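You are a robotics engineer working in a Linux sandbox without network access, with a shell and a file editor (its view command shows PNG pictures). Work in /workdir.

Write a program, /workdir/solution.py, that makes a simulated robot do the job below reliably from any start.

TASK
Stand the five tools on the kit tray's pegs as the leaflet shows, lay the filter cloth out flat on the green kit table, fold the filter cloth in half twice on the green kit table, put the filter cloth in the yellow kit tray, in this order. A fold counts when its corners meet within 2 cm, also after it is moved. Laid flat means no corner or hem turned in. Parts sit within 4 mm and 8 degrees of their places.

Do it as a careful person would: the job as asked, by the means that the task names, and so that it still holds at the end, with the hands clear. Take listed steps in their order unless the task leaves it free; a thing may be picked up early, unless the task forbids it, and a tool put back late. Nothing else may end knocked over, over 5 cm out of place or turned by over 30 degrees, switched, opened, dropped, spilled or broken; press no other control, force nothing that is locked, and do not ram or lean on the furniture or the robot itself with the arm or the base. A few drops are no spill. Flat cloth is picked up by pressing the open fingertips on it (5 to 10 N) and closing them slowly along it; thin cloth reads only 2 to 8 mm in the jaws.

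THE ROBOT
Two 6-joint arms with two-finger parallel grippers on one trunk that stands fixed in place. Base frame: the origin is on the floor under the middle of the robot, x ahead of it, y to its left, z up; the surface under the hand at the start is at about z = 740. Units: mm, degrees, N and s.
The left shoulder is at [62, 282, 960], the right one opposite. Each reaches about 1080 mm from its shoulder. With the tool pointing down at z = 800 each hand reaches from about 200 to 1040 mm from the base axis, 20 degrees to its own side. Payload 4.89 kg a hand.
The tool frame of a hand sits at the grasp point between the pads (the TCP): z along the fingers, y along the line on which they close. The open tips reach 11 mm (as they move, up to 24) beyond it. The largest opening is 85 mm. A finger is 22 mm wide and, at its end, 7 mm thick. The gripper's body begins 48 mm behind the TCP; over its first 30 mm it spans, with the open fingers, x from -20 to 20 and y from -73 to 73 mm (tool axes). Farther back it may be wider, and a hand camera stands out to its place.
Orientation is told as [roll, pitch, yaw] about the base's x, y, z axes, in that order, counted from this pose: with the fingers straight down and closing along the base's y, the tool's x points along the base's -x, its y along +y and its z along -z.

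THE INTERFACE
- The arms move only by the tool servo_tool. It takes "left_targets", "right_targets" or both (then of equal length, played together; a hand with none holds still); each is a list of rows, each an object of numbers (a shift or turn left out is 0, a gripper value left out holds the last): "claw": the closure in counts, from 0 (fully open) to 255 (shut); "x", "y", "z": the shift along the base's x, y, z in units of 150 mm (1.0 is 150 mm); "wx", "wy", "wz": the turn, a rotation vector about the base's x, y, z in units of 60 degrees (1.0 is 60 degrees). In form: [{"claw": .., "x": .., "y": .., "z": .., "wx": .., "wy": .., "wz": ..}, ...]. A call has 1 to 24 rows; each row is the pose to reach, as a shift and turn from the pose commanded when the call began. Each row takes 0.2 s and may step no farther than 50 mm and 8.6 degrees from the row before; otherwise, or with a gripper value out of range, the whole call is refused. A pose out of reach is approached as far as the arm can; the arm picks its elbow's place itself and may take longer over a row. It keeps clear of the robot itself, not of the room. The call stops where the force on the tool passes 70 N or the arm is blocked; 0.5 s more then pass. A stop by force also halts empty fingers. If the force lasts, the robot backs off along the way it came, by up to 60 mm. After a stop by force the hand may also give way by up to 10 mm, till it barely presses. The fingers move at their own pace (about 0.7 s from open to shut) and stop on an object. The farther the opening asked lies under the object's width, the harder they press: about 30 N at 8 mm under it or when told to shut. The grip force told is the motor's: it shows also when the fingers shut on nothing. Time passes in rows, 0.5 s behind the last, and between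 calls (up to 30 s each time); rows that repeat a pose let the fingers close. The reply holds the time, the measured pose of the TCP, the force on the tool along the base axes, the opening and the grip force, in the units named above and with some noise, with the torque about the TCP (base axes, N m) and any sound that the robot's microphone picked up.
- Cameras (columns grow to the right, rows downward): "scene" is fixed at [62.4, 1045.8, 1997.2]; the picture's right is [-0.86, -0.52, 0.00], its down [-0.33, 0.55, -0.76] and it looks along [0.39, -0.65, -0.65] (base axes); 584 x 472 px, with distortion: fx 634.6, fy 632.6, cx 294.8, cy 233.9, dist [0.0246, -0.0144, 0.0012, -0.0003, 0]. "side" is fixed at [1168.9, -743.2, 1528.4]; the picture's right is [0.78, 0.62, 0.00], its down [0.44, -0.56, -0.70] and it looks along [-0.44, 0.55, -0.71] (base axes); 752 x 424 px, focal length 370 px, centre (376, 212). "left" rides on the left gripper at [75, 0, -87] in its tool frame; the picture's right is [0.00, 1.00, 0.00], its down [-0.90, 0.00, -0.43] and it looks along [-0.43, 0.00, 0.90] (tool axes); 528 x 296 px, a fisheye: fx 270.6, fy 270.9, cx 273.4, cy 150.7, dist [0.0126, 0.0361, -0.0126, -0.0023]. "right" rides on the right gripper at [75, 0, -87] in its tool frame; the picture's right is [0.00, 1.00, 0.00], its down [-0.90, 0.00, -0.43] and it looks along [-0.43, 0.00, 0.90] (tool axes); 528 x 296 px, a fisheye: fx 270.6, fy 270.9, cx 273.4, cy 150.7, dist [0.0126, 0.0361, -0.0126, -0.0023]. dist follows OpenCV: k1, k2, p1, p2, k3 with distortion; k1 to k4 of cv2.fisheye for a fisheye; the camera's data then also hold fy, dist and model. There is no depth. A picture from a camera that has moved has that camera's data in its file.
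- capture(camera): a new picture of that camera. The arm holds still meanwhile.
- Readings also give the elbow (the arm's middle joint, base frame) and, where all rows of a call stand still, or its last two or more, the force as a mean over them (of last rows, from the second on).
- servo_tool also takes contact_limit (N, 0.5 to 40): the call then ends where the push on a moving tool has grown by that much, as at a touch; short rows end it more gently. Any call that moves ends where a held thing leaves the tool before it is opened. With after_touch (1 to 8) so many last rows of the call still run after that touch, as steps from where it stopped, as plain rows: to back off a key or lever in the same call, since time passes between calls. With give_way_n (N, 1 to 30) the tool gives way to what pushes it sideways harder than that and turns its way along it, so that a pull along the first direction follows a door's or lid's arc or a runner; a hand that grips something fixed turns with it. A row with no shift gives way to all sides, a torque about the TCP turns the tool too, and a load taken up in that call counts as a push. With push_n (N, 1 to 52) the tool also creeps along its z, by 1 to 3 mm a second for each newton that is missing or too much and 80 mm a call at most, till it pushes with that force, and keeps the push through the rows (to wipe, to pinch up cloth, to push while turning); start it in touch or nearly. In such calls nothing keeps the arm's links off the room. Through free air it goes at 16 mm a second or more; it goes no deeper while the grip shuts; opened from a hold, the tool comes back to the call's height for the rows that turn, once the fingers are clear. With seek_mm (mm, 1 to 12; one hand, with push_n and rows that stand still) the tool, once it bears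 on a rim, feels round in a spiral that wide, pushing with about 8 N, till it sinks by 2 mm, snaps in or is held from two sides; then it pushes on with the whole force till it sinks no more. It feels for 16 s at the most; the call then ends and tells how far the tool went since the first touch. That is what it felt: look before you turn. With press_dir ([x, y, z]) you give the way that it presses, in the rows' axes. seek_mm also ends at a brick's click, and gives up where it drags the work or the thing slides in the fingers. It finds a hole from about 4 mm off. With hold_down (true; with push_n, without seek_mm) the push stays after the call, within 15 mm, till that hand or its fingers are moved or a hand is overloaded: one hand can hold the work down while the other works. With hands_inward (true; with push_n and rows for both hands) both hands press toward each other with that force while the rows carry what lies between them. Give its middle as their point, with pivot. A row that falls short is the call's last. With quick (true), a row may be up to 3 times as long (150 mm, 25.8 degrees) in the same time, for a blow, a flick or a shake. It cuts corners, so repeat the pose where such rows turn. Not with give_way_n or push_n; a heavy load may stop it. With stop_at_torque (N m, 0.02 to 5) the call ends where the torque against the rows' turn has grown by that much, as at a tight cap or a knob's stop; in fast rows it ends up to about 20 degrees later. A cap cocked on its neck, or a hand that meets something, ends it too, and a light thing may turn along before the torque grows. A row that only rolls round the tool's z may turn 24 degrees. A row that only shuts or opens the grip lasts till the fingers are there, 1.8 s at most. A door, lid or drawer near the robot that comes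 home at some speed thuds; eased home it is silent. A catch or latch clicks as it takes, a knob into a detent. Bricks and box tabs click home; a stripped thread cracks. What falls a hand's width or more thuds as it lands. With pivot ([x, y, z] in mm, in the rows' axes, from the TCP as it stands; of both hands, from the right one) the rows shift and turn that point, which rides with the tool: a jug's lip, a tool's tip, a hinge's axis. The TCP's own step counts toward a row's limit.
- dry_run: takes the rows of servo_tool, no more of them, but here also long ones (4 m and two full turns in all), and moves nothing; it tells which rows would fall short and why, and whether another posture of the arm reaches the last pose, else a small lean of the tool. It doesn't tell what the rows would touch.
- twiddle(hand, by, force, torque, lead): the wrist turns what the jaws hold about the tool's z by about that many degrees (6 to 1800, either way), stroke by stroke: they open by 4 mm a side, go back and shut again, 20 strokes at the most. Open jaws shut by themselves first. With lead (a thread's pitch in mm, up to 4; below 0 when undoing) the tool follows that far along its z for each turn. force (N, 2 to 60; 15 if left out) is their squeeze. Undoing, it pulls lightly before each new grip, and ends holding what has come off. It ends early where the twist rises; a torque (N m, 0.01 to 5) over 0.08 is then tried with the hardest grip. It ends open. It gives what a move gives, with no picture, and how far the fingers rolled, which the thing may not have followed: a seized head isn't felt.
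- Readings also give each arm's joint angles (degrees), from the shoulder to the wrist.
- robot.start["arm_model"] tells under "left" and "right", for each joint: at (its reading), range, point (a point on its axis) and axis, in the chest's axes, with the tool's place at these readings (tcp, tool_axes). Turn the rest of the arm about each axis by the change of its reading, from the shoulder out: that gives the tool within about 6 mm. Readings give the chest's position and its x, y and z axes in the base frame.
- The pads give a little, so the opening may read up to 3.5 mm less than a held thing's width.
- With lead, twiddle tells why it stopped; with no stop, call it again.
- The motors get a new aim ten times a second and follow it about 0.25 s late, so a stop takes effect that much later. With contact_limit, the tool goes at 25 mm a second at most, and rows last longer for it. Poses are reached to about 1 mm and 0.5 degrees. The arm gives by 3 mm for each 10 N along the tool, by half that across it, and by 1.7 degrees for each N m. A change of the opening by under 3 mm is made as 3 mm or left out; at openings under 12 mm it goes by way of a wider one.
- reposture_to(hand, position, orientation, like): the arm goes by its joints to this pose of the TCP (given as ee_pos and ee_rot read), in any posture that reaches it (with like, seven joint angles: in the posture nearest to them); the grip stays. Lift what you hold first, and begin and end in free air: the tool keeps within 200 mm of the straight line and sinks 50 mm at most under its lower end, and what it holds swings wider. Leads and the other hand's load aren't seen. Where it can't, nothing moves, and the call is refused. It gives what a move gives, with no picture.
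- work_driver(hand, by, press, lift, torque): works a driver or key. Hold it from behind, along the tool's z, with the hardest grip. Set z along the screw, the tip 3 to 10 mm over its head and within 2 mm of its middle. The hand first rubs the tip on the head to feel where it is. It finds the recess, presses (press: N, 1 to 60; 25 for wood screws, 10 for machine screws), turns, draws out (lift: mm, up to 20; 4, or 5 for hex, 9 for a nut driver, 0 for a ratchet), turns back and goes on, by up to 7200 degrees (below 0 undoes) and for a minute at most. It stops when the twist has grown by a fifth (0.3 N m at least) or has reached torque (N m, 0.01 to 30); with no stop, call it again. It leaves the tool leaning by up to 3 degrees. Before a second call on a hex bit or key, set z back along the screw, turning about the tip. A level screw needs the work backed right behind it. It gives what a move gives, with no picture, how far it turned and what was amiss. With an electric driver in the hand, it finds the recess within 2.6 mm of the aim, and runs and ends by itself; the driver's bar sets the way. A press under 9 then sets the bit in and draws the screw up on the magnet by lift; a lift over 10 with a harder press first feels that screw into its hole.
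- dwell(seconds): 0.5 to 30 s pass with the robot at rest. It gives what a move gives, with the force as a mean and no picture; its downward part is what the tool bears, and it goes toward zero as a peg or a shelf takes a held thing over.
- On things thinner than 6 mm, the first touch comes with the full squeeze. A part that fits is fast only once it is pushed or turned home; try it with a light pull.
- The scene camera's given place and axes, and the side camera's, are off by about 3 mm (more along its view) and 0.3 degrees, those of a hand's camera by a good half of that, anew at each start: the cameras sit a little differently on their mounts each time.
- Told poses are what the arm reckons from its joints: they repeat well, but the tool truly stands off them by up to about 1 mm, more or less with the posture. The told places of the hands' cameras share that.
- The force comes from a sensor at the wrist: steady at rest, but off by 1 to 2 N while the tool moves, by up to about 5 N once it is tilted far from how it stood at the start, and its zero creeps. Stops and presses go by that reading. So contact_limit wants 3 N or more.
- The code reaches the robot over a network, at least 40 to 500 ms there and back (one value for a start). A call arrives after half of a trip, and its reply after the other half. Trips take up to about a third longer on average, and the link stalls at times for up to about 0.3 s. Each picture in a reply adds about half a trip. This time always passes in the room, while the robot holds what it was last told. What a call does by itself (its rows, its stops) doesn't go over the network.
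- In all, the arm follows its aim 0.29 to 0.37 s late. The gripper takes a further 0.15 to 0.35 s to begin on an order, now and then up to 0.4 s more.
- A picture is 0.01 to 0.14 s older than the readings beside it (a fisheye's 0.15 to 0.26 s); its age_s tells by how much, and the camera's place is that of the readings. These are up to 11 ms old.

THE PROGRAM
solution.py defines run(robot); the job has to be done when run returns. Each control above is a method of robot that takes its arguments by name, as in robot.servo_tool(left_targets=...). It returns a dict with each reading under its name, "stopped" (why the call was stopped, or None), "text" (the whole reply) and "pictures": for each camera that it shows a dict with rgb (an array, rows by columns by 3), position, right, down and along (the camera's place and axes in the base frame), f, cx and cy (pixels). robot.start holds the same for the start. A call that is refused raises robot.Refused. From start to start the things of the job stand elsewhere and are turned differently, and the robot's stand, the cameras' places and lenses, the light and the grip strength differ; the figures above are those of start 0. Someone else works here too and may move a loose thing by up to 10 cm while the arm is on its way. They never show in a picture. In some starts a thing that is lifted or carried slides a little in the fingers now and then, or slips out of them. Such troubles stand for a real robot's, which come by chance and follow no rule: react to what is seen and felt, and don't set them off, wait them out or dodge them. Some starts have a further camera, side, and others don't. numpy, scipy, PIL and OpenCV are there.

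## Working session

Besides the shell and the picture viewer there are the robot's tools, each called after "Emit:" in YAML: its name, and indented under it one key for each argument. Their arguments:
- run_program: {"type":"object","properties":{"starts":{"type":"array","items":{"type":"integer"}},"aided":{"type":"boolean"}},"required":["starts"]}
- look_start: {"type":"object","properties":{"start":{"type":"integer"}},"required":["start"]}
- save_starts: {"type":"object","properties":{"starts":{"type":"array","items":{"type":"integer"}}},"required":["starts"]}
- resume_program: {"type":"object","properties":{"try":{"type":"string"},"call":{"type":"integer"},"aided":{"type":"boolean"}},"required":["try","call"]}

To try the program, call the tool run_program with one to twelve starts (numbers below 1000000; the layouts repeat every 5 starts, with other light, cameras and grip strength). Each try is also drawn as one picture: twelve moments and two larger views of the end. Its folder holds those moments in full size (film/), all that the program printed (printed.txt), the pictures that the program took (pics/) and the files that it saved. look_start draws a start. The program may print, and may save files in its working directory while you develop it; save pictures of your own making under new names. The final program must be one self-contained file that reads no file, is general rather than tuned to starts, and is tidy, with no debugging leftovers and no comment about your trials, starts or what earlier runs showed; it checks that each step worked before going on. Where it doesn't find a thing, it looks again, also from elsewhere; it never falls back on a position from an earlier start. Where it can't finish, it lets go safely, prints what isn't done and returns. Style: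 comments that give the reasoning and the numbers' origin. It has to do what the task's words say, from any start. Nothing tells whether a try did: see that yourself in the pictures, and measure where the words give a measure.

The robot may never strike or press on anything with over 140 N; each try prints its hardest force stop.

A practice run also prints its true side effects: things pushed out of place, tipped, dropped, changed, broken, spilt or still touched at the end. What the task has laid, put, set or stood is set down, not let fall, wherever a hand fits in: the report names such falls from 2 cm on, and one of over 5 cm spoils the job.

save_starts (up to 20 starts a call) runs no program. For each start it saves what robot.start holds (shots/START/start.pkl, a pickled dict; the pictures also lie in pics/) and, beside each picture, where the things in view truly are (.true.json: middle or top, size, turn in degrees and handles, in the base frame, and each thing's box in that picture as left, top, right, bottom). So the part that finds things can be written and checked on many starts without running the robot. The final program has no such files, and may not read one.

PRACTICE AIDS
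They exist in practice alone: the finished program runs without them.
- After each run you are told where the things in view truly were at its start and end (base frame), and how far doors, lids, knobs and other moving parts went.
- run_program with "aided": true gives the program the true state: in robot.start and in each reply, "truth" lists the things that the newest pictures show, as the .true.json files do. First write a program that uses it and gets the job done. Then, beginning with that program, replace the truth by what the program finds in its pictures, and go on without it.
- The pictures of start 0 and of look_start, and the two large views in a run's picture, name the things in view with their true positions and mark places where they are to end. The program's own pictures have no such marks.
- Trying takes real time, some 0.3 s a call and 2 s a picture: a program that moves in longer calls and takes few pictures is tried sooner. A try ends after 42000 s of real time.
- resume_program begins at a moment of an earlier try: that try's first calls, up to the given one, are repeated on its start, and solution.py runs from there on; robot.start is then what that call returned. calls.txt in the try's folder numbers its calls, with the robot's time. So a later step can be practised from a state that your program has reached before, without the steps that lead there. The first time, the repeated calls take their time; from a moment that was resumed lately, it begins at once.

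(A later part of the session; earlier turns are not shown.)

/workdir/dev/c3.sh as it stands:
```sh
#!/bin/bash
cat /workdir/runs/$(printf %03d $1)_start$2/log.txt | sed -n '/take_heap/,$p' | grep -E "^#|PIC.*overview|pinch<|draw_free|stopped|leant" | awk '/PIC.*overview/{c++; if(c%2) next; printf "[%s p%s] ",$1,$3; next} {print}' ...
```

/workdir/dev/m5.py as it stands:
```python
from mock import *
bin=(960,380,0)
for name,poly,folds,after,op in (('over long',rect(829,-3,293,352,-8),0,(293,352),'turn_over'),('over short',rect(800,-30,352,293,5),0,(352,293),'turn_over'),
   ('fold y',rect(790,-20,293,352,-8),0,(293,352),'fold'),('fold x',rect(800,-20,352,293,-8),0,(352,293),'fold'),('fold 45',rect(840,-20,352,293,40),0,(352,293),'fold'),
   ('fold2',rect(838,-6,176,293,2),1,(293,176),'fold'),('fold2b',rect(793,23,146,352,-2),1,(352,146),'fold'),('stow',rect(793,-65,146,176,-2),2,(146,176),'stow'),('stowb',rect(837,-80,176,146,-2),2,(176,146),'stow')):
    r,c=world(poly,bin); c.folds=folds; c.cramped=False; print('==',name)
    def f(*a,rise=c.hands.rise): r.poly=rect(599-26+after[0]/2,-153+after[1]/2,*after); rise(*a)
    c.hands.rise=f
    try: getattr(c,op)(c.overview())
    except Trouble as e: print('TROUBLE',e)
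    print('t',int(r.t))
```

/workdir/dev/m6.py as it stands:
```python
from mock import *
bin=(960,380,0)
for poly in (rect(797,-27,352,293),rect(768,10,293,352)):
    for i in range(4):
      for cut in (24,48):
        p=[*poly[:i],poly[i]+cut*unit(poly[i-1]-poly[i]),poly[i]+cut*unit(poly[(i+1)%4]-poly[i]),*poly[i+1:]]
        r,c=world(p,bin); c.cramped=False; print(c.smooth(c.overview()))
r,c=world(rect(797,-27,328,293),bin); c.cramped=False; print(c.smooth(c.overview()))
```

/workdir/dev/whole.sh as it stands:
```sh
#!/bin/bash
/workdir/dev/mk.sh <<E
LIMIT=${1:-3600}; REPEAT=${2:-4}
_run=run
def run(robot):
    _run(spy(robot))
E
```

```bash
cd /workdir; sed -n 1,260p src/55_clothwork.py
```

```text
# --------------------------------------------------------------------------
# The cloth's steps.  Hung from two points, the cloth sheds every fold that the fingers don't hold,
# and the table's edge combs it out.  So each laying shows better places to take it for the next.
# --------------------------------------------------------------------------
# The cloth's sides after 0, 1 and 2 folds.
FOLDED = [[(LONG, SHORT)], [(SHORT, LONG / 2), (LONG, SHORT / 2)], [(LONG / 2, SHORT / 2)]]
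# The flaw of a stack of corners that are about 17 mm apart.
FANNED = 250.0
# A corner that is taken along its bisector is held this far from its tip.
EAR = 55.0
# Upright and side by side, the hands reach this far ahead.
UPRIGHT_REACH = 875.0
# The open cloth keeps this far from the table's edge, so that its near corners show and can be pinched.
MARGIN = 20.0
# At the table's edge the cameras stand out to the sides, and the wrists lean apart.
APART = {hand: facing(-90 * SIDE[hand], 8) for hand in HANDS}
# Folded once and twice, the cloth stands out this far over the table's edge and droops by less than 10 mm.
OVERHANGS = (26.0, 32.0)


def corner_grip(tip, end):
    """The spot and the outer finger's bearing for a corner at the first (-1) or last (1) end of an edge, or alone (0)."""
    way = tip.way - 45 * end
    return tip.point - (HEM if end else EAR) * heading(way) - end * INSET * heading(way + 90), way


class ClothWork:
    def __init__(self, bench):
        self.bench = bench
        self.rig = bench.rig
        self.hands = ClothHands(bench)
        self.near = None
        self.in_bin = True
        # Where the bin stood, and whether it still has to make room.
        self.bin_home = None
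        self.cramped = True
        # How many folds have been made since the cloth was seen flat.
        self.folds = 0
        # Which way the sides now face by which it was held, back to the last laying that opened it further.
        self.tried = []
        # The share of the cloth that lay open at each look, and what was done to it since it was last laid.
        self.shares = []
        self.wiped = []
        self.drawn_in = 0
        self.turned = 0

    def tray_side(self):
        return self.bench.tray.solid(self.bench.tray.place)[..., 1].max()

    def lane(self):
        """Where the cloth is hung up to be opened: midway between tray and bin, and not left of the robot."""
        box = self.bench.bin
        y = 0.0 if box.place is None else (self.tray_side() + box.solid(box.place)[..., 1].min()) / 2
        return np.array([self.bench.front + 100, min(y, 0.0)])

    # ---- looking ----

    def overview(self, follow=2):
        """The outline from as close as the cloth's size allows, by two views in which the fingers hide different parts.

        The views are moved after the cloth up to `follow` times.
        """
        bench, pictures = self.bench, []
        ahead, aside, height = ((100, 95, 280), (-10, 70, 215), (20, 50, 150))[self.folds]
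        x = np.clip(self.near[0] + ahead, bench.front + 100, bench.front + 145 + 55 * self.folds)
        hand = "left" if self.near[1] > 60 else "right"
        for side in (-1, 1):
            pos = above((x, self.near[1] + side * aside), height)
            bench.travel_alone(hand, pos, within_reach(hand, pos, facing(30 * side, -14)), gap=0.0)
            pictures.append(self.rig.picture(hand))
        if hand == "right":
            bench.gauge_front(pictures[0])
        bench.follow_boxes(pictures)
        outline = Outline(bench, pictures, self.near, bench.floor(self.near) + 1 + 3 * self.folds)
        if not follow:
            return outline
        off, self.near = abs(outline.middle[1] - self.near[1]), outline.middle
        return outline if off < 100 else self.overview(follow - 1)

    def search(self):
        """Find the cloth anywhere on the table, by what it hides at the height of a heap's girth."""
        bench = self.bench
        near = self.near if self.near is not None else bench.heap[0][:2] if bench.heap is not None else MEETING
        try:
            outline = Outline(bench, bench.look_over(2), near, 25.0)
        except Trouble:
            outline = Outline(bench, bench.look_over(len(LOOKOUTS)), near)
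        self.near, self.in_bin = outline.middle, bench.over_bin(outline.cells)
        return outline

    def folds_seen(self, outline):
        """Whether the outline is that of the cloth flat or neatly folded, as it should be by now."""
        place, sides, corners = outline.rectangle()
        excess = min(sides - FOLDED[self.folds], key=np.linalg.norm)
        unseen = np.sum((outline.votes == 0) & (inside_box(np.r_[place, sides], CELLS) > 0))
        fill = (len(outline.cells) + unseen) * CELL ** 2 / sides.prod()
        print("folds", self.folds, "excess", excess, "fill %.3f" % fill, "flaws", [int(c.flaw) for c in corners], place, unseen)  # DBG
        outside = box_distance(self.bench.tray.place, self.bench.tray.half, outline.cells)
        on_wall = outside.min() < -3 and outside.max() > 3
        # Halves that miss each other by 20 mm make a side 10 mm too long.
        return (np.abs(excess).max() < 9 and fill > (0.96 if self.folds else 0.975) and not on_wall
                and max(tip.flaw for tip in corners) < (FANNED if self.folds else CLEAN))

    # ---- taking hold ----

    def plan_corners(self, corners, turn=0.0):
        wishes = {hand: corner_grip(*corner) for hand, corner in corners.items()}
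        # Both fingers have to stand on the bare table, and a tip at its edge is only where the cloth hangs over.
        points = np.array([spot + out * heading(way) for spot, way in wishes.values() for out in (0, SPAN)])
        nearest = min(*points[:, 0], *(tip.point[0] for tip, _ in corners.values()))
        if nearest < self.bench.front + 6 or self.bench.room(points).min() < 20:
            return np.inf, None
        return self.hands.plan_grips(wishes, turn=turn, pivot=self.lane())

    def take_corners(self, corners, turn=0.0):
        """Pinch {hand: (tip, end)}, after a last look at each from close by."""
        _, rots = self.plan_corners(corners, turn)
        self.bench.travel({hand: reaching(hand, above(tip.point - 25 * heading(tip.way), 60), rots[hand], MAX_GAP)
                           for hand, (tip, _) in corners.items()}, MAX_GAP)
        spots, ways = {}, {}
        for hand, (tip, end) in corners.items():
            outline = Outline(self.bench, [self.rig.picture(hand)], tip.point)
            seen = outline.corner(tip.point, tip.way)
            print(hand, "corner", tip.point, int(tip.way), int(tip.flaw), "->", seen.point, int(seen.way), int(seen.flaw))  # DBG
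            if np.linalg.norm(outline.cells - tip.point, axis=1).min() > 45:
                raise Trouble("the cloth is no longer where it was")
            if seen.flaw > 1.5 * CLEAN or dist(seen.point, tip.point) > 10:
                seen = tip
            spots[hand], ways[hand] = corner_grip(tip._replace(point=seen.point), end)
        self.hands.pinch(spots, rots, ways)

    def take_heap(self):
        """Take a fold of the heap, as high up as there is one, and well away from any wall under it."""
        bench, outline = self.bench, self.search()
        bench.heap = None
        hand = "left" if outline.middle[1] > -120 else "right"
        cells, depth = outline.cells, outline.depths
        walls = np.min([box_distance(place, half, cells) for place, half, _ in bench.obstacles()], axis=0)
        far = np.linalg.norm(cells - arm_base(hand)[:2], axis=1) - 890
        spot = cells[np.argmax(np.minimum(depth, 45) + 2 * np.minimum(walls, 50) - 0.3 * np.maximum(far, 0))]
        rot = reaching(hand, above(spot, 100), facing(outward(hand, spot)))[1]
        bench.travel_alone(hand, *tips_at(above(spot, 100), rot), gap=52.0, lowest=130)
        picture = self.rig.picture(hand)
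        seen = picture.sample(picture.classes, level(cells[depth > depth.max() / 2][None], 25))
        print("heap bare", np.isin(seen, [GREEN, BLUE]).sum() / max((seen != HIDDEN).sum(), 1))  # DBG
        if np.isin(seen, [GREEN, BLUE]).sum() > 0.2 * (seen != HIDDEN).sum():
            raise Trouble("the cloth is no longer where it was")
        for height in (40.0, 20.0):
            self.rig.move(hand, *tips_at(above(spot, height), rot), contact_limit=TOUCH)
            self.rig.jaws({hand: 0.0})
            if self.rig.gap(hand) > ONE_LAYER:
                # On a thick fold the fingers stop at a light squeeze; shut anew from close by, they give their full one.
                if self.rig.squeeze(hand) < 18:
                    self.rig.jaws({hand: self.rig.gap(hand) + 4.5})
                    self.rig.jaws({hand: 0.0})
                self.hands.held[hand], self.hands.outer[hand] = (above(spot, height), rot), 1.0
                break
            self.rig.jaws({hand: 52.0})
        else:
            self.hands.pinch({hand: spot}, {hand: rot})
        if self.in_bin:
            self.hands.lift_out(cells)
            self.in_bin = False

    def empty_bin(self):
        self.bench.gauge_box(self.bench.bin)
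        if self.bin_home is None:
            self.bin_home = self.bench.bin.place
        self.take_heap()

    def make_room(self):
        """The open cloth barely fits between tray and bin, so the bin waits at the table's left end meanwhile."""
        bench = self.bench
        if bench.bin.place is not None:
            aside = min(GRID[bench.top][:, 1].max() - 30 - bench.bin.half[1], 400.0)
            bench.slide_bin(np.array([bench.front + 360, aside, 0.0]))
        self.cramped = False

    def put_bin_back(self):
        return self.bin_home is None or self.bench.slide_bin(self.bin_home)

    # ---- opening it ----

    def lay_in_line(self):
        """The one holding hand lays the cloth out along the table's front, toward the tray."""
        hand, = self.hands.held
        end = np.array([self.bench.front + 130, self.tray_side() + 110])
        self.bench.park(OTHER[hand])
        self.hands.touch_down(-90, end, 400.0, rots={hand: facing(0)}, low=14.0, flatter=1.2)
        self.hands.release(hand)
        self.near, self.tried, self.drawn_in, self.folds = end + (0, 140), [], 0, 0

    def lay_open(self, way, side):
        """Hang the cloth between the hands, and lay it out away from the robot (0) or toward it (180).

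        `side` is the length of the side that they hold, or None if it is no whole side.
        """
        hands, front, y = self.hands, self.bench.front, self.lane()[1]
        turn = yawed(90 - bearing(hands.held["left"][0] - hands.held["right"][0]))
        rots = {hand: turn * rot for hand, (_, rot) in hands.held.items()}
        height = LONG + SHORT - (side or SHORT) - HEM + 22
        hands.lead(hands.station(self.lane(), 0.85 * height), hands.station(self.lane(), height, 90, rots))
        if side is None or hands.width() < side - 2 * INSET - 7:
            hands.stretch(max(LONG, hands.width() + 10))
        depth = LONG + SHORT - (side or (LONG if hands.width() > SHORT else SHORT))
        self.near, self.wiped, self.drawn_in = np.array([front + MARGIN + depth / 2, y]), [], 0

        def free(x):
            """Whether the hands, which may lean, can open there."""
            return all(clearance(self.bench.obstacles(), *hand_spheres(*tips_at(point, rot, SPAN), SPAN)) > 12
                       for point, rot in hands.station(np.array([x + SPAN / 2 + 6, y]), 0).values())
        if way:
            hands.touch_down(way, np.array([front + MARGIN + HEM + 6, y]), depth - HEM, low=SWEEP)
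        else:
            far = max(itertools.takewhile(free, np.linspace(front + 100, UPRIGHT_REACH, 15)), default=front + 100)
            steps = ((front - 35, depth - HEM), (front - 40, 80), (far, SWEEP))
            hands.lead(*(hands.station(np.array([x, y]), height) for x, height in steps))
        hands.settle(way)

    def relay(self, outline):
        """Lay the cloth anew by the best two places to hold it; gives whether there are any.

        Costs are in square mm of flaw.  A straight stretch as long as a side is most likely a free edge, above all
        where it last hung lowest; any other one is a fold or ends in a hem, but is better than two mere tips.
        A hem only falls open when the opposite side is held, so each side gets its turn.
        """
        holds = []
        for first, last, flaw in outline.sides():
            length = dist(first.point, last.point)
            side = LONG if length > SHORT + 8 else SHORT
            miss = abs(side - length)
            holds.append((15 * min(miss, 40) + 3 * miss + 0.3 * flaw, (first, -1), (last, 1), side if miss < 16 else None))
        for first, last in itertools.permutations(outline.tips, 2):
            length = dist(corner_grip(first, 0)[0], corner_grip(last, 0)[0])
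            if length > NARROWEST and left_of(last.point - first.point) @ (outline.middle - first.point) > -25:
                holds.append((1900 - 2 * length, (first, 0), (last, 0), None))
        plans = []
        for (cost, first, last, side), way in itertools.product(holds, (0, 180)):
            out = bearing(last[0].point - first[0].point) - 90
            apart = np.abs(wrap(out - np.array(self.tried)))
            cost += 3 * np.sum(180 - apart[-1:]) + 500 * np.sum(apart[:-1] < 45)
            if abs(wrap(way - out)) < 105:
                corners = dict(zip(HANDS if way else HANDS[::-1], (first, last)))
                plans.append((cost + first[0].flaw + last[0].flaw + 0.5 * way, corners, out, way, side))
        plans.sort(key=lambda plan: plan[0])
        print("plans", *[(int(p[0]), *[p[1][h][0].point.astype(int).tolist() for h in HANDS], p[1]["left"][1], *p[3:]) for p in plans[:4]])  # DBG
        for _, corners, out, way, side in plans:
            turn = wrap(way - out)
            if self.plan_corners(corners, turn)[0] < 200:
                self.tried.append(out)
                self.take_corners(corners, turn)
                self.lay_open(way, side)
                self.tried = [out + turn for out in self.tried]
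                return True
        return False

    def smooth(self, outline):
        """Wipe out corners and hems that are turned in by too little to fall open; gives whether there were any.
```

```bash
cd /workdir; sed -n 261,480p src/55_clothwork.py; cat src/60_run.py; cat dev/mk.sh dev/dbg.py
```

```text
        A place is wiped again only if the last time has changed it.
        """
        count = len(self.wiped)
        for point, way, depth, corner in outline.notches():
            before = [old if i < count else depth for i, (other, old) in enumerate(self.wiped) if dist(point, other) < 50]
            if depth > 45 or len(self.wiped) > min(count + 1, 7) or before and abs(before[-1] - depth) < 3:
                continue
            # The flap's tip lies twice as far in as its crease.
            ear = corner and depth < 29
            length = SPAN if ear else min(2 * depth + 16, 80.0)
            spot = point - (WIPED + length) * heading(way)
            cost, rots = min((self.hands.plan_grips({hand: (spot, way)}, length) for hand in HANDS), key=lambda plan: plan[0])
            print("wipe", point, int(way), int(depth), cost)  # DBG
            if not rots:
                continue
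            self.wiped.append((point, depth))
            (hand, rot), = rots.items()
            self.hands.wipe(hand, spot, way, rot, length)
            if ear:
                # A corner keeps its crease and springs up again, unless a pinch bends it the other way.
                self.hands.pinch({hand: spot}, rots, {hand: way}, down=True)
                self.hands.unpinch(SPAN + 8)
            else:
                self.hands.rise([hand])
        return len(self.wiped) > count

    def draw_in(self, outline):
        """Slide cloth that hangs over the table's edge onto the table, by its far corners; gives whether it did."""
        front, cells = self.bench.front, outline.cells
        cut, inner = cells[cells[:, 0] < front + 10, 1], cells[outline.depths > min(35, 0.8 * outline.depths.max())]
        if len(cut) < 8 or self.drawn_in == 2:
            return False
        # How far it hangs over follows from its far side and its full depth; a tip does so by half its width at most.
        depth = LONG if self.drawn_in or np.ptp(cells[:, 1]) < (LONG + SHORT) / 2 else SHORT
        by = np.array([MARGIN + np.clip(front + depth - cells[:, 0].max(), 0, min(np.ptp(cut) / 2, 45)), 0.0])
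        spots = {hand: inner[np.argmax(inner @ (1, SIDE[hand]))] for hand in HANDS}
        if spots["left"][1] - spots["right"][1] < NARROWEST - 20:
            spots = {"right": inner[np.argmax(inner[:, 0] - np.abs(inner[:, 1] - cut.mean()))]}
        print("draw in", by, spots)  # DBG
        self.hands.slide(spots, np.zeros(3), np.r_[by, 0], {hand: facing(-90) for hand in spots})
        self.near, self.drawn_in = self.near + by, self.drawn_in + 1
        return True

    def open_further(self, outline):
        share = len(outline.cells) * CELL ** 2 / (LONG * SHORT)
        if self.draw_in(outline) or share > 0.87 and (self.smooth(outline) or self.turned < 2 and self.turn_over(outline)):
            return
        self.turned = 0
        if share > max(self.shares, default=0.0) + 0.04:
            self.tried = self.tried[-1:]
        self.shares.append(share)
        # Folds that four layings have not undone are shaken up by a fresh start.
        stuck = len(self.shares) > 4 and max(self.shares[-4:]) < min(max(self.shares[:-4]) + 0.02, 0.87)
        if stuck or not self.relay(outline):
            self.shares = []
            self.take_heap()

    # ---- folding and stowing ----

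    def take_side(self, outline):
        """Slide the side that is to be folded over out over the table's edge, and take it there by its faces.

        That is the near side of the open cloth, or the left end of the folded one.  Gives the cloth's place and its depth.
        """
        hands, front = self.hands, self.bench.front
        place, (depth, width) = outline.square()
        if self.folds == 1 and depth < width:
            place[2], depth, width = place[2] - 90, width, depth
        depth = min(LONG, SHORT, key=lambda side: abs(side - depth))
        # The right hand's camera has to pass the tools on their pegs.
        self.near = np.array([front - OVERHANGS[0] + depth / 2, self.tray_side() + 145 + width / 2])
        ends = dict(zip(HANDS, outline.hem(place, depth)))
        # One layer wrinkles unless it is pulled by its near corners.  Two are stiff enough to be turned on the spot,
        # by hands on a diagonal, since one straight behind the other would touch its wrist.
        spots = {hand: (-SIDE[hand] * depth / 4 if self.folds else 40 - depth / 2, ends[hand] - SIDE[hand] * 25) for hand in HANDS}
        for _ in range(3):
            rots = {hand: yawed(place[2]) * (facing(45 - 45 * SIDE[hand]) if self.folds else APART[hand]) for hand in HANDS}
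            hands.slide({hand: from_frame(place, spots[hand]) for hand in HANDS}, place, np.r_[self.near, 0], rots, 30.0 * self.folds)
            place, (shown, _) = self.overview(follow=0).square()
            place[:2] = from_frame(place, ((shown - depth) / 2, 0))
            print("slid", place - np.r_[self.near, 0], shown, _)  # DBG
            if abs(place[0] - self.near[0]) + abs(place[2]) * np.radians(width / 2) < 5:
                break
        else:
            raise Trouble("the cloth does not slide to the table's edge")
        ys = {hand: from_frame(place, (-depth / 2, ends[hand] - SIDE[hand] * EDGE_INSET))[1] for hand in HANDS}
        hands.take_edge({hand: np.array([front - EDGE_GAP, y]) for hand, y in ys.items()}, APART, LAYERS[self.folds])
        return place, depth

    def over(self, spot, height, lean=0.0):
        """A station of the hands that hold a side by its faces."""
        return self.hands.station(np.asarray(spot), height, rots={hand: facing(0, lean) * rot for hand, rot in APART.items()})

    def turn_over(self, outline):
        """What is turned under can't be wiped out, so the near side is lifted and laid out beyond the far one.

        Gives whether that side is straight enough to be taken.
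        """
        hands, front = self.hands, self.bench.front
        place, (depth, _) = outline.square()
        if abs(place[2]) > 25 or np.ptp(outline.hem(place, depth)) < NARROWEST:
            return False
        self.turned += 1
        place, depth = self.take_side(outline)
        self.near, self.wiped, self.drawn_in = np.array([front + MARGIN + depth / 2, place[1]]), [], 0
        steps = ((-5, 25, 50), (30, 0.6 * depth, 20), (-35, depth + 10, 0), (-40, 80, 0),
                 (MARGIN + depth - 19, 24, 0), (MARGIN + depth - 16, 12, 0))
        hands.lead(*(self.over((front + ahead, place[1]), height, lean) for ahead, height, lean in steps))
        hands.sweep_off(0)
        return True

    def far_corner(self, hand, guess, way):
        """The corner on which a hand is to lay the one that it holds."""
        outline = Outline(self.bench, [self.rig.picture(hand)], guess, 3 * self.folds - 2)
        tip = outline.corner(outline.corner(guess, way, (8, 8, 0)).point, way)
        print(hand, "far", guess, tip.point, int(tip.way), int(tip.flaw))  # DBG
        return tip.point if tip.flaw < 3 * FANNED and dist(tip.point, guess) < 40 else guess

    def fold(self, outline):
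        """One end is laid over on the other.  No corner hangs free meanwhile, and no pinch crumples the layers apart."""
        hands = self.hands
        place, depth = self.take_side(outline)
        half, ahead = dist(hands.middle(), place[:2]), heading(place[2])
        self.folds, self.near = self.folds + 1, from_frame(place, (depth / 4, 0))
        # The crease forms under the top of the arc.
        hands.lead(*(self.over(from_frame(place, (by, 0)), height, lean) for by, height, lean in (
            (4 - half, 25, 50), (-0.55 * half, 0.7 * half, 20), (0, half, 0))), speed=120)
        ends = {}
        for hand, (point, _) in hands.held.items():
            inset = SIDE[hand] * EDGE_INSET * left_of(ahead)
            corner = self.far_corner(hand, point[:2] + inset + (depth / 2 - EDGE_RETREAT) * ahead, place[2] + 45 * SIDE[hand])
            # As far as that has come nearer, more is in the jaws.  The bend under them takes up 6 mm and 3 for each layer.
            in_jaws = depth - half - (corner - point[:2]) @ ahead
            ends[hand] = corner - inset - (np.clip(in_jaws, 12, 36) + 6 + 3 * self.folds) * ahead
            print("in jaws", in_jaws, ends[hand])  # DBG
        top, end, across = hands.middle(), np.mean([*ends.values()], axis=0), bearing(ends["left"] - ends["right"])
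        hands.lead(*(hands.station(top + share * (end - top), height, across) for share, height in (
            (0.62, 0.6 * half), (0.98, 24), (1, 12))), speed=120)
        hands.sweep_off(place[2])

    def stow(self, outline):
        """The fold is slid out over the table's edge and taken by its faces, so that no layer can shift.

        Hung up, the layers would flare apart.  So the cloth is drawn over the table and the tray's left wall like a trailer.
        """
        bench, hands, tray = self.bench, self.hands, self.bench.tray.place
        place, (depth, _) = outline.square()
        grip, trailing = np.array([bench.front - EDGE_GAP, self.tray_side() + 300]), depth - OVERHANGS[1] + EDGE_GAP
        hands.slide({"right": place[:2]}, place, np.r_[grip + (trailing - depth / 2, 0), 0], {"right": facing(place[2])}, 70.0)
        hands.take_edge({"right": grip}, {"right": facing(-90)}, LAYERS[2])
        # Pulled sideways at one edge, a sheet turns about the point two thirds of the way across it.
        arm = 2 / 3 * depth
        stations = [hands.station(grip + (arm - EDGE_RETREAT, 0) - arm * heading(turn), 20, rots={"right": facing(turn - 90)})
                    for turn in np.linspace(0, 90 + tray[2], 5)]
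        wall = bench.tray.half[1]
        # The bend under the fingers takes up some 18 mm.
        steps = [(wall + 90, 25), (wall + 20, 66), (wall - 20, 66), (wall - 100, 42), (depth / 2 - trailing + 18, 20)]
        stations += [hands.station(from_frame(tray, (COMPARTMENT[0], aside)), height, rots={"right": facing(tray[2])})
                     for aside, height in steps]
        self.near = from_frame(tray, COMPARTMENT)
        hands.lead(*stations, speed=150)
        hands.sweep_off(tray[2] - 90)

    # ---- the whole step ----

    def recover(self):
        """Hands on the table let go; of hands in the air, one keeps the cloth, to lay it out anew."""
        rig, hands = self.rig, self.hands
        hands.held = {hand: (rig.tips(hand), rig.rot(hand)) for hand in hands.held}
        if any(point[2] > TABLE_Z + 18 for point, _ in hands.held.values()):
            keeper = next(filter(hands.holds, hands.held), None)
            for hand in set(hands.held) - {keeper}:
                hands.release(hand)
            if keeper and self.in_bin:
                rig.move(keeper, *reaching(keeper, above(self.near, 90), facing(outward(keeper, self.near))), contact_limit=TUG)
                hands.release(keeper)
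        elif hands.held:
            hands.unpinch()
        if not hands.held:
            self.search()

    def advance(self):
        """Look at the cloth and take it one step on; gives whether it is seen folded in the tray."""
        if self.in_bin:
            self.empty_bin()
        if self.hands.held:
            self.lay_in_line()
        if self.cramped:
            self.make_room()
        outline = self.overview()
        if self.bench.over_bin(outline.middle):
            self.in_bin = True
        elif not self.folds_seen(outline):
            if self.folds:
                self.folds = 0
                raise Trouble("the fold has come out askew")
            self.open_further(outline)
        elif self.folds == 2 and self.bench.floor(outline.middle):
            return True
        else:
            (self.fold if self.folds < 2 else self.stow)(outline)
        return False

    def finish(self):
        """Lay the cloth flat, fold it twice and stow it; gives whether that worked."""
        troubled, in_vain = False, 0
        for _ in range(45):
            try:
                if troubled:
                    self.recover()
                troubled = False
                if self.advance():
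                    return True
            except Trouble as trouble:
                print(f"filter cloth: {trouble}")
                troubled = True
                in_vain += isinstance(trouble, Beyond)
                if in_vain == 3:
                    break
        return False

# --------------------------------------------------------------------------
# The job.
# --------------------------------------------------------------------------
def free_hands(rig):
    """Lower what a hand may still hold, and let go."""
    for hand in HANDS:
        if rig.squeeze(hand) > 1.5 and rig.gap(hand) > ONE_LAYER:
            rig.move(hand, above(rig.pos(hand), 30), speed=25, contact_limit=TOUCH)
            rig.jaws({hand: min(rig.gap(hand) + 30, MAX_GAP)})


def run(robot):
    bench = Bench(Rig(robot))
    tool_work, cloth_work = ToolWork(bench), ClothWork(bench)
    off_their_pegs, stowed, tidy = bench.tools, False, False
    try:
        try:
            bench.survey()
        except Trouble:
            bench.survey(len(LOOKOUTS))
        off_their_pegs = tool_work.stand_all()
        stowed = cloth_work.finish()
        off_their_pegs = tool_work.misplaced()
    except Trouble as trouble:
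        print(f"giving up: {trouble}")
    try:
        free_hands(bench.rig)
        tidy = cloth_work.put_bin_back()
        bench.travel(PARKED)
    except Trouble as trouble:
        print(f"the hands are not clear: {trouble}")
    for tool in off_their_pegs:
        print(f"not done: the {tool.name} is not seen on its peg")
    if not stowed:
        print("not done: the filter cloth is not seen folded in the tray")
    if not tidy:
        print("not done: the cloth bin is not seen back in its place")
#!/bin/bash
# usage: dev/mk.sh < main   -> solution.py = src + dbg + main
cd /workdir; cat src/*.py dev/dbg.py dev/exp.py - > solution.py; python3 -m py_compile solution.py; date

import time, pickle
T0=time.time()
class Spy:
    def __init__(s,r): s.r=r; s.start=r.start; s.Refused=r.Refused; s.log=open('log.txt','w',buffering=1); s.last=r.start; s.meta=[]; s.rig=None; s.n=0
    def where(s):
        import sys
        f=sys._getframe(2); n=[]
        while f and f.f_code.co_name!='run':
            if f.f_code.co_name not in('play','follow','move','shift','picture','<listcomp>','travel','travel_alone'): n.append(f.f_code.co_name)
            if isinstance(f.f_locals.get('self'),Rig): s.rig=f.f_locals['self']
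            f=f.f_back
        return '<'.join(n[:2])
    def servo_tool(s,**k):
        if time.time()-T0>LIMIT: raise SystemError('dev time limit')
        r=s.last=s.r.servo_tool(**k); s.n+=1
        t=' '.join('%s %s %s F%s g%.1f/%.0f'%(h[0].upper(),np.round(np.subtract(r[h+'_ee_pos'],[0,0,740]),1).tolist(),np.round(r[h+'_ee_rot']).astype(int).tolist(),np.round(r[h+'_contact_force']).astype(int).tolist(),r[h+'_finger_gap'],r[h+'_grasp_force']) for h in HANDS if h+'_targets' in k).replace(', ',',')
        extra=[l.replace('the force on the tool changed by as much as was asked','TOUCH').split('; the commanded')[0][:150] for l in r['text'].split('\n') if not l.startswith(('left_','right_','chest','time_s','left joints','right joints'))]
        print(s.n,'t%.0f/%d'%(r['time_s'],time.time()-T0),s.where(),t,*extra,file=s.log)
        return r
    def capture(s,camera):
        r=s.r.capture(camera=camera); s.n+=1; w=s.where()
        tr=r.get('truth'); tr=tr['things'] if isinstance(tr,dict) else tr
        s.truth=tr; c=[t for t in tr or [] if t['name']=='filter cloth']
        s.meta.append(dict(n=s.n,cam=camera,where=w,gap=s.last.get(camera+'_finger_gap'),truth=tr,state={k:v for k,v in s.last.items() if k.endswith(('ee_pos','ee_rot','gap','time_s'))},mount=s.rig.mount_error.get(camera) if s.rig else None))
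        pickle.dump(s.meta,open('meta.pkl','wb'))
        print(s.n,'PIC',len(s.meta)-1,camera,w,*([str((np.array(c[0]['own_corners'])-[0,0,740]).astype(int).tolist()).replace(' ',''),c[0]['lies_open'],c[0]['top_z']-740] if c and SHOWCLOTH else []),file=s.log)
        return r
    def __getattr__(s,n): return getattr(s.r,n)
SHOWCLOTH=True
LIMIT=1200
_print=print
SPY=None
def print(*a,**k):
    if 'file' in k or SPY is None: return _print(*a,**k)
    _print('#',*a,file=SPY.log)
    if len(a)==1 and ':' in str(a[0]):
        SEEN[a[0]]+=1
        if SEEN[a[0]]>=REPEAT: raise SystemError('repeated '+a[0])
SEEN=collections.Counter(); REPEAT=3
def setup(robot,tray,mount,survey=True):
    rig=Rig(spy(robot)); bench=Bench(rig); bench.tray.place=np.array(tray,float); bench.gauged=True
    rig.mount_error['right']=np.array(mount,float)
    if survey: bench.survey()
    return rig,bench
def spy(robot):
    global SPY,T0; T0=time.time()
    np.set_printoptions(precision=1,suppress=True,linewidth=200)
    SPY=Spy(robot); return SPY
def cloth(c='side'):
    SPY.capture(camera=c)
    for t in SPY.truth or []:
        if t['name']=='filter cloth': return np.array(t['own_corners'])
```

```bash
cd /workdir; dev/whole.sh 3000 4; cd dev; python3 m5.py 2>&1 | tail -3; python3 m6.py 2>&1 | tail -3; python3 m4.py 2>&1 | tail -3; cat c4.sh; cat ev.py
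```

```text
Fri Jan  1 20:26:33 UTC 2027
t 39
== stowb
t 39
wipe [972.   89.2] -1 12 24.031812244546863
wipe [620.   89.2] -179 12 3.573836502189714
True
  File "lib", line 2055, in turn_over
  File "lib", line 2036, in take_side
Trouble: the cloth does not slide to the table's edge
#!/bin/bash
# c4.sh run start : dev log without routine lines
cat /workdir/runs/$(printf %03d $1)_start${2:-*}/log.txt | awk '/PIC.*overview/{c++; if(c%2) next} {print}' | grep -v -E "^[0-9]+ t[0-9/]+ (overview|rise|park|jaws|take_corners|look_over|gauge)" | sed 's/ F\[[^]]*\]//g; s/ right overview<[a-z_]*//' | grep -v -E "take_edge.* g6[56]\.|pinch<.* g(39|40)\.|wipe<.* g1[12]\." | cut -c1-${W:-170}
# events of a run: troubles, and what moved (aided)
import pickle,sys,glob,numpy as np
d=sorted(glob.glob('/workdir/runs/%03d_start%s'%(int(sys.argv[1]),sys.argv[2] if len(sys.argv)>2 else '*')))[0]
M={m['n']:m for m in pickle.load(open(d+'/meta.pkl','rb'))}; K={}; prev=''
for l in open(d+'/log.txt').read().split('\n'):
    if l.startswith('#'):
        if ':' in l: print(prev[:120])
        print(l.split('; the comm')[0][:150])
    elif ' PIC ' in l:
        m=M[int(l.split()[0])]
        for t in m['truth'] or []:
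            if 'tilt' not in t: continue
            k=t['name']
            if k in K and np.linalg.norm(np.subtract(t['centre'],K[k]))>3: print('    @',m['n'],'pic',l.split()[2],k,np.array(t['centre'],int).tolist(),'tilt',t['tilt'],'yaw',t['yaw'])
            K[k]=t['centre']
    else: prev=l
```

Emit:
run_program:
  starts: [10]

```text
start 10: the program ran to its end; ended at 635 s after 264 calls; force stops 0; side effects: none; picture: runs/068_start10/film.png
truly, at the start (base frame, mm): crevice tool middle [763.0, 327.0, 807.0], turned -56.0 degrees; blower cone middle [661.0, 285.0, 792.0], turned -100.0 degrees; dusting brush middle [749.0, 252.0, 778.0], turned -87.0 degrees; stepped adaptor middle [661.0, 145.0, 781.0], turned -68.0 degrees; upholstery tool middle [760.0, 167.0, 777.0], turned -64.0 degrees; filter cloth middle [940.0, 253.0, 772.0], its own corners [[887.0, 219.0, 749.0], [941.0, 145.0, 749.0], [999.0, 251.0, 765.0], [958.0, 372.0, 774.0]], 19% lying open; green kit table top [965.0, -100.0, 740.0], turned -90.0 degrees; yellow kit tray top [762.0, -425.0, 744.0], turned -90.0 degrees; kit tray middle [805.0, -425.0, 755.0], turned -90.0 degrees; cloth bin middle [963.0, 254.0, 762.0], turned -80.0 degrees
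truly, at the end (base frame, mm): crevice tool middle [917.0, -324.0, 811.0], turned -90.0 degrees; blower cone middle [917.0, -368.0, 796.0], turned -95.0 degrees; dusting brush middle [917.0, -422.0, 782.0], turned -11.0 degrees; stepped adaptor middle [917.0, -476.0, 785.0], turned -69.0 degrees; upholstery tool middle [917.0, -522.0, 781.0], turned -90.0 degrees; filter cloth middle [758.0, -414.0, 748.0], its own corners [[694.0, -323.0, 749.0], [691.0, -324.0, 748.0], [691.0, -329.0, 747.0], [693.0, -334.0, 745.0]], 26% lying open; green kit table top [965.0, -100.0, 740.0], turned -90.0 degrees; yellow kit tray top [761.0, -424.0, 744.0], turned -90.0 degrees; kit tray middle [804.0, -424.0, 755.0], turned -90.0 degrees
```

View /workdir/runs/068_start10/film.png

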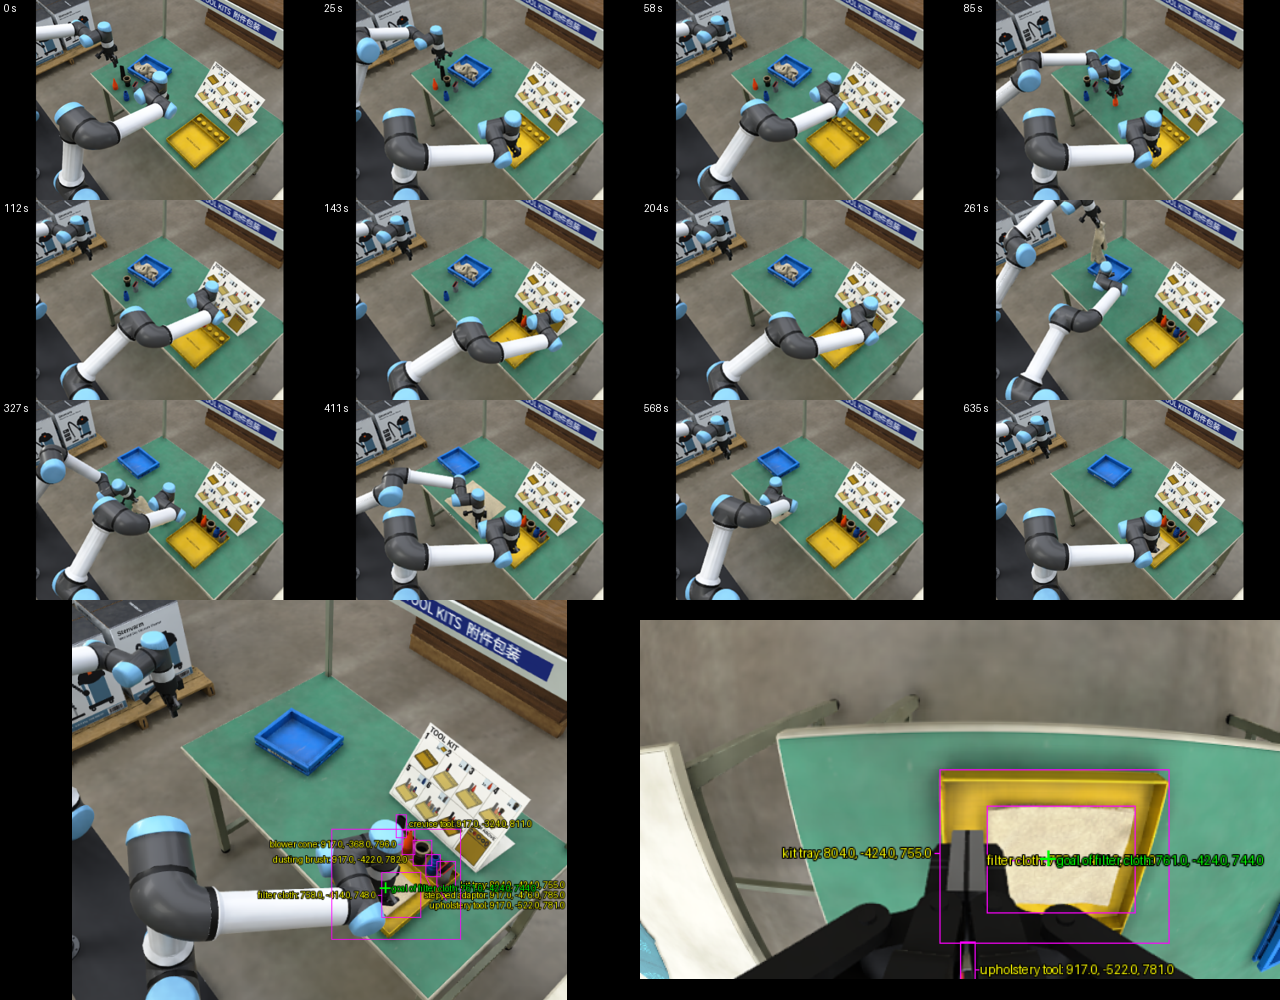

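```bash
cd /workdir; dev/c3.sh 68 10; python3 dev/ev.py 68 10 | head -30; cat runs/068_start10/printed.txt; tail -3 runs/068_start10/log.txt
```

```text
# heap bare 0.0
115 t261/389 draw_free<lift_out L [911.2,300.8,436.1] [0,-16,-8] g2.0/35
# bin [962.3 253.6  10.4] [ -9.3 131.4 -10.4]
# bin [953. 385.   0.] [0. 0. 0.]
[139 p33] # folds 0 excess [ -24.4 -167.8] fill 1.017 flaws [1461, 1436, 776, 930] [716.3 -50.1 104.7] 0
  plan (1453, [809, -22], [774, -232], 1, 0, None)
[154 p37] # folds 0 excess [  26.4 -137.6] fill 0.946 flaws [5410, 6997, 529, 1396] [781.6 -44.9  89.8] 0
  plan (1373, [645, 52], [794, -262], -1, 180, 352.0)
[170 p41] # folds 0 excess [-2.3 -8.7] fill 0.999 flaws [73, 179, 61, 75] [787.1 -16.7  93.1] 0
# wipe [ 661.3 -200.9] 225 1 0.5975561966323255
# wipe [ 941.  -149.4] 1 10 4.815563021165293
[184 p43] # folds 0 excess [ 1.3 -2.5] fill 0.995 flaws [74, 74, 76, 84] [779.6 -26.8  92.7] 0
[192 p45] # slid [ 3.5 -2.1  0. ] 266.0 352.0
# left far [867.  201.1] [878.8 195.6] 39 56
# in jaws 5.6673230359047295 [857.8 176.6]
# right far [ 867.  -155.1] [ 863.  -152.9] -45 63
# in jaws 21.41732303590473 [ 832.6 -133.9]
[207 p49] # folds 1 excess [ 3.6 -0.9] fill 0.998 flaws [90, 88, 57, 41] [795.3  23.3  87.7] 0
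[215 p51] # slid [ 3.1  3.1 -0.8] 328.49468994140625 146.17054748535156
# left far [926.3  -5.9] [917.3  -3.4] 44 61
# in jaws 26.946184251960858 [878.1 -21.8]
# right far [ 925.8 -150.4] [ 927.8 -135.6] -35 121
# in jaws 16.122287693048946 [ 899.9 -116.2]
[230 p55] # folds 2 excess [3.  2.2] fill 1.003 flaws [82, 60, 58, 138] [856.  -84.   11.7] 0
[245 p57] # folds 2 excess [5.4 1.1] fill 1.005 flaws [62, 24, 113, 98] [ 759.4 -414.    87.9] 0
# offs [[0.1, 0.0, 0.0], [-0.4, 0.8, 0.0], [-0.4, 0.2, 0.0], [0.0, -0.5, 0.0], [0.4, -1.9, 4.7]] [(0.85), (0.9), (0.95), (0.76), (0.73)]
# bin [953. 385.   0.] [   9.3 -131.4   10.4]
# bin [962.3 253.6  10.4] [0. 0. 0.]
# crevice tool seat [ 0.5 -2. ] 0.8805651003673514
# crevice tool peg [-0.3  0.2]
# tap (0, 0) 3.8999999999999773
# blower cone seat [-0.2  0.5] 0.9210685992680381
# blower cone peg [0.1 0.3]
# tap (0, 0) 3.8999999999999773
# dusting brush seat [ 2.  -4.5] 0.870991399448872
# dusting brush peg [-0.   0.3]
# tap (0, 0) 4.0
# stepped adaptor seat [-1.8 -0.5] 0.9517763072053989
# stepped adaptor peg [-0.2 -1.1]
# tap (0, 0) 22.100000000000023
# proud 1.0075576297822408
# upholstery tool seat [ 0.  -1.5] 0.7381395176448265
# upholstery tool peg [-0.2 -0.6]
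# tap (0, 0) 4.2999999999999545
# offs [[0.1, 0.0, 0.4], [0.4, 0.9, 0.0], [-0.5, 0.6, 0.0], [-0.2, -0.8, 0.0], [0.0, -1.8, 4.7]] [np.float64(0.84), np.float64(0.9), np.float64(0.93),
# heap bare 0.0
# bin [962.3 253.6  10.4] [ -9.3 131.4 -10.4]
# bin [953. 385.   0.] [0. 0. 0.]
# folds 0 excess [ -24.4 -167.8] fill 1.017 flaws [1461, 1436, 776, 930] [716.3 -50.1 104.7] 0
# plans (1453, [809, -22], [774, -232], 1, 0, None) (1557, [682, 142], [776, -231], 0, 0, None) (1594, [682, 142], [817, -171], 0, 0, None) (1862, [76
# right corner [ 776.5 -231.8] -67 156 -> [ 778.2 -230. ] -71 94
# left corner [682.  142.2] 100 53 -> [686. 142.] 98 74
# folds 0 excess [  26.4 -137.6] fill 0.946 flaws [5410, 6997, 529, 1396] [781.6 -44.9  89.8] 0
# plans (1373, [645, 52], [794, -262], -1, 180, 352.0) (1721, [645, 51], [811, -261], 0, 180, None) (1987, [870, 168], [811, -261], 0, 0, None) (2052,
# left corner [645.3  52. ] -200 98 -> [647.3  51.8] -200 93
# right corner [ 794.5 -262.9] -109 656 -> [ 809.7 -262.2] -100 59
# folds 0 excess [-2.3 -8.7] fill 0.999 flaws [73, 179, 61, 75] [787.1 -16.7  93.1] 0
# wipe [ 661.3 -200.9] 225 1 0.5975561966323255
263 PIC 63 left gauge_box<slide_bin
# bin [962.3 253.6  10.4] [0. 0. 0.]
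264 t635/1259  L [579.8,460.7,250.2] [0,0,0] F[1,-1,0] g0.0/20
```

```bash
cd /workdir; cp -r src old/src_068
```

```text
(no output)
```

Emit:
run_program:
  starts: [11,14]

```text
start 11: the program ran to its end; ended at 859 s after 349 calls; force stops 0; side effects: none; picture: runs/069_start11/film.png
truly, at the start (base frame, mm): crevice tool middle [787.0, 369.0, 807.0], turned -104.0 degrees; blower cone middle [739.0, 152.0, 792.0], turned -63.0 degrees; dusting brush middle [762.0, 249.0, 778.0], turned -91.0 degrees; stepped adaptor middle [670.0, 136.0, 781.0], turned -77.0 degrees; upholstery tool middle [758.0, 64.0, 777.0], turned -94.0 degrees; filter cloth middle [931.0, 262.0, 774.0], its own corners [[874.0, 213.0, 749.0], [950.0, 145.0, 749.0], [971.0, 298.0, 805.0], [887.0, 375.0, 766.0]], 22% lying open; green kit table top [965.0, -100.0, 740.0], turned -90.0 degrees; yellow kit tray top [763.0, -425.0, 744.0], turned -90.0 degrees; cloth bin middle [950.0, 227.0, 762.0], turned -86.0 degrees
truly, at the end (base frame, mm): crevice tool middle [918.0, -324.0, 811.0], turned -90.0 degrees; blower cone middle [918.0, -368.0, 796.0], turned -57.0 degrees; dusting brush middle [918.0, -422.0, 782.0], turned -15.0 degrees; stepped adaptor middle [918.0, -476.0, 785.0], turned -15.0 degrees; upholstery tool middle [918.0, -522.0, 781.0], turned -86.0 degrees; filter cloth middle [760.0, -420.0, 748.0], its own corners [[678.0, -349.0, 746.0], [676.0, -348.0, 749.0], [677.0, -348.0, 751.0], [675.0, -350.0, 745.0]], 27% lying open; green kit table top [965.0, -100.0, 740.0], turned -90.0 degrees; yellow kit tray top [763.0, -424.0, 744.0], turned -90.0 degrees; kit tray middle [805.0, -424.0, 755.0], turned -90.0 degrees

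start 14: the program crashed; ended at 200 s after 113 calls; force stops 0; side effects: none; picture: runs/069_start14/film.png
truly, at the start (base frame, mm): crevice tool middle [817.0, 353.0, 807.0], turned -112.0 degrees; blower cone middle [734.0, 161.0, 792.0], turned -83.0 degrees; dusting brush middle [802.0, 238.0, 778.0], turned -73.0 degrees; stepped adaptor middle [644.0, 212.0, 781.0], turned -99.0 degrees; upholstery tool middle [746.0, 79.0, 777.0], turned -112.0 degrees; filter cloth middle [935.0, 259.0, 762.0], its own corners [[880.0, 209.0, 741.0], [946.0, 144.0, 741.0], [991.0, 259.0, 791.0], [869.0, 377.0, 748.0]], 20% lying open; green kit table top [965.0, -100.0, 740.0], turned -90.0 degrees; yellow kit tray top [763.0, -425.0, 744.0], turned -90.0 degrees
truly, at the end (base frame, mm): crevice tool middle [916.0, -325.0, 811.0], turned -90.0 degrees; blower cone middle [916.0, -369.0, 796.0], turned -49.0 degrees; dusting brush middle [916.0, -423.0, 782.0], turned -54.0 degrees; stepped adaptor middle [919.0, -478.0, 795.0], turned -90.0 degrees; upholstery tool middle [746.0, 79.0, 777.0], turned -112.0 degrees; filter cloth middle [935.0, 259.0, 762.0], its own corners [[880.0, 209.0, 741.0], [946.0, 144.0, 741.0], [991.0, 259.0, 791.0], [869.0, 377.0, 748.0]], 20% lying open; green kit table top [965.0, -100.0, 740.0], turned -90.0 degrees; yellow kit tray top [760.0, -424.0, 744.0], turned -90.0 degrees; kit tray middle [803.0, -425.0, 755.0], turned -90.0 degrees; tool kit leaflet middle [1173.0, -359.0, 873.0], turned -108.0 degrees
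Traceback (most recent call last):
  File "solution.py", line 1258, in stand
    return self.put_on_peg(tool)
           ~~~~~~~~~~~~~~~^^^^^^
  File "solution.py", line 1068, in put_on_peg
    self.pick("right", tool)
    ~~~~~~~~~^^^^^^^^^^^^^^^
  File "solution.py", line 986, in pick
    raise Trouble(f"the {tool.name} is no longer where it was")
<run_path>.Trouble: the stepped adaptor is no longer where it was

During handling of the above exception, another exception occurred:

Traceback (most recent call last):
  File "solution.py", line 2307, in run
    _run(spy(robot))
    ~~~~^^^^^^^^^^^^
  File "solution.py", line 2193, in run
    off_their_pegs = tool_work.stand_all()
  File "solution.py", line 1274, in stand_all
    self.stand(tool)
    ~~~~~~~~~~^^^^^^
  File "solution.py", line 1260, in stand
    print(f"{tool.name}: {trouble}")
    ~~~~~^^^^^^^^^^^^^^^^^^^^^^^^^^^
  File "solution.py", line 2248, in print
    if SEEN[a[0]]>=REPEAT: raise SystemError('repeated '+a[0])
                           ^^^^^^^^^^^^^^^^^^^^^^^^^^^^^^^^^^^
SystemError: repeated stepped adaptor: the stepped adaptor is no longer where it was
```

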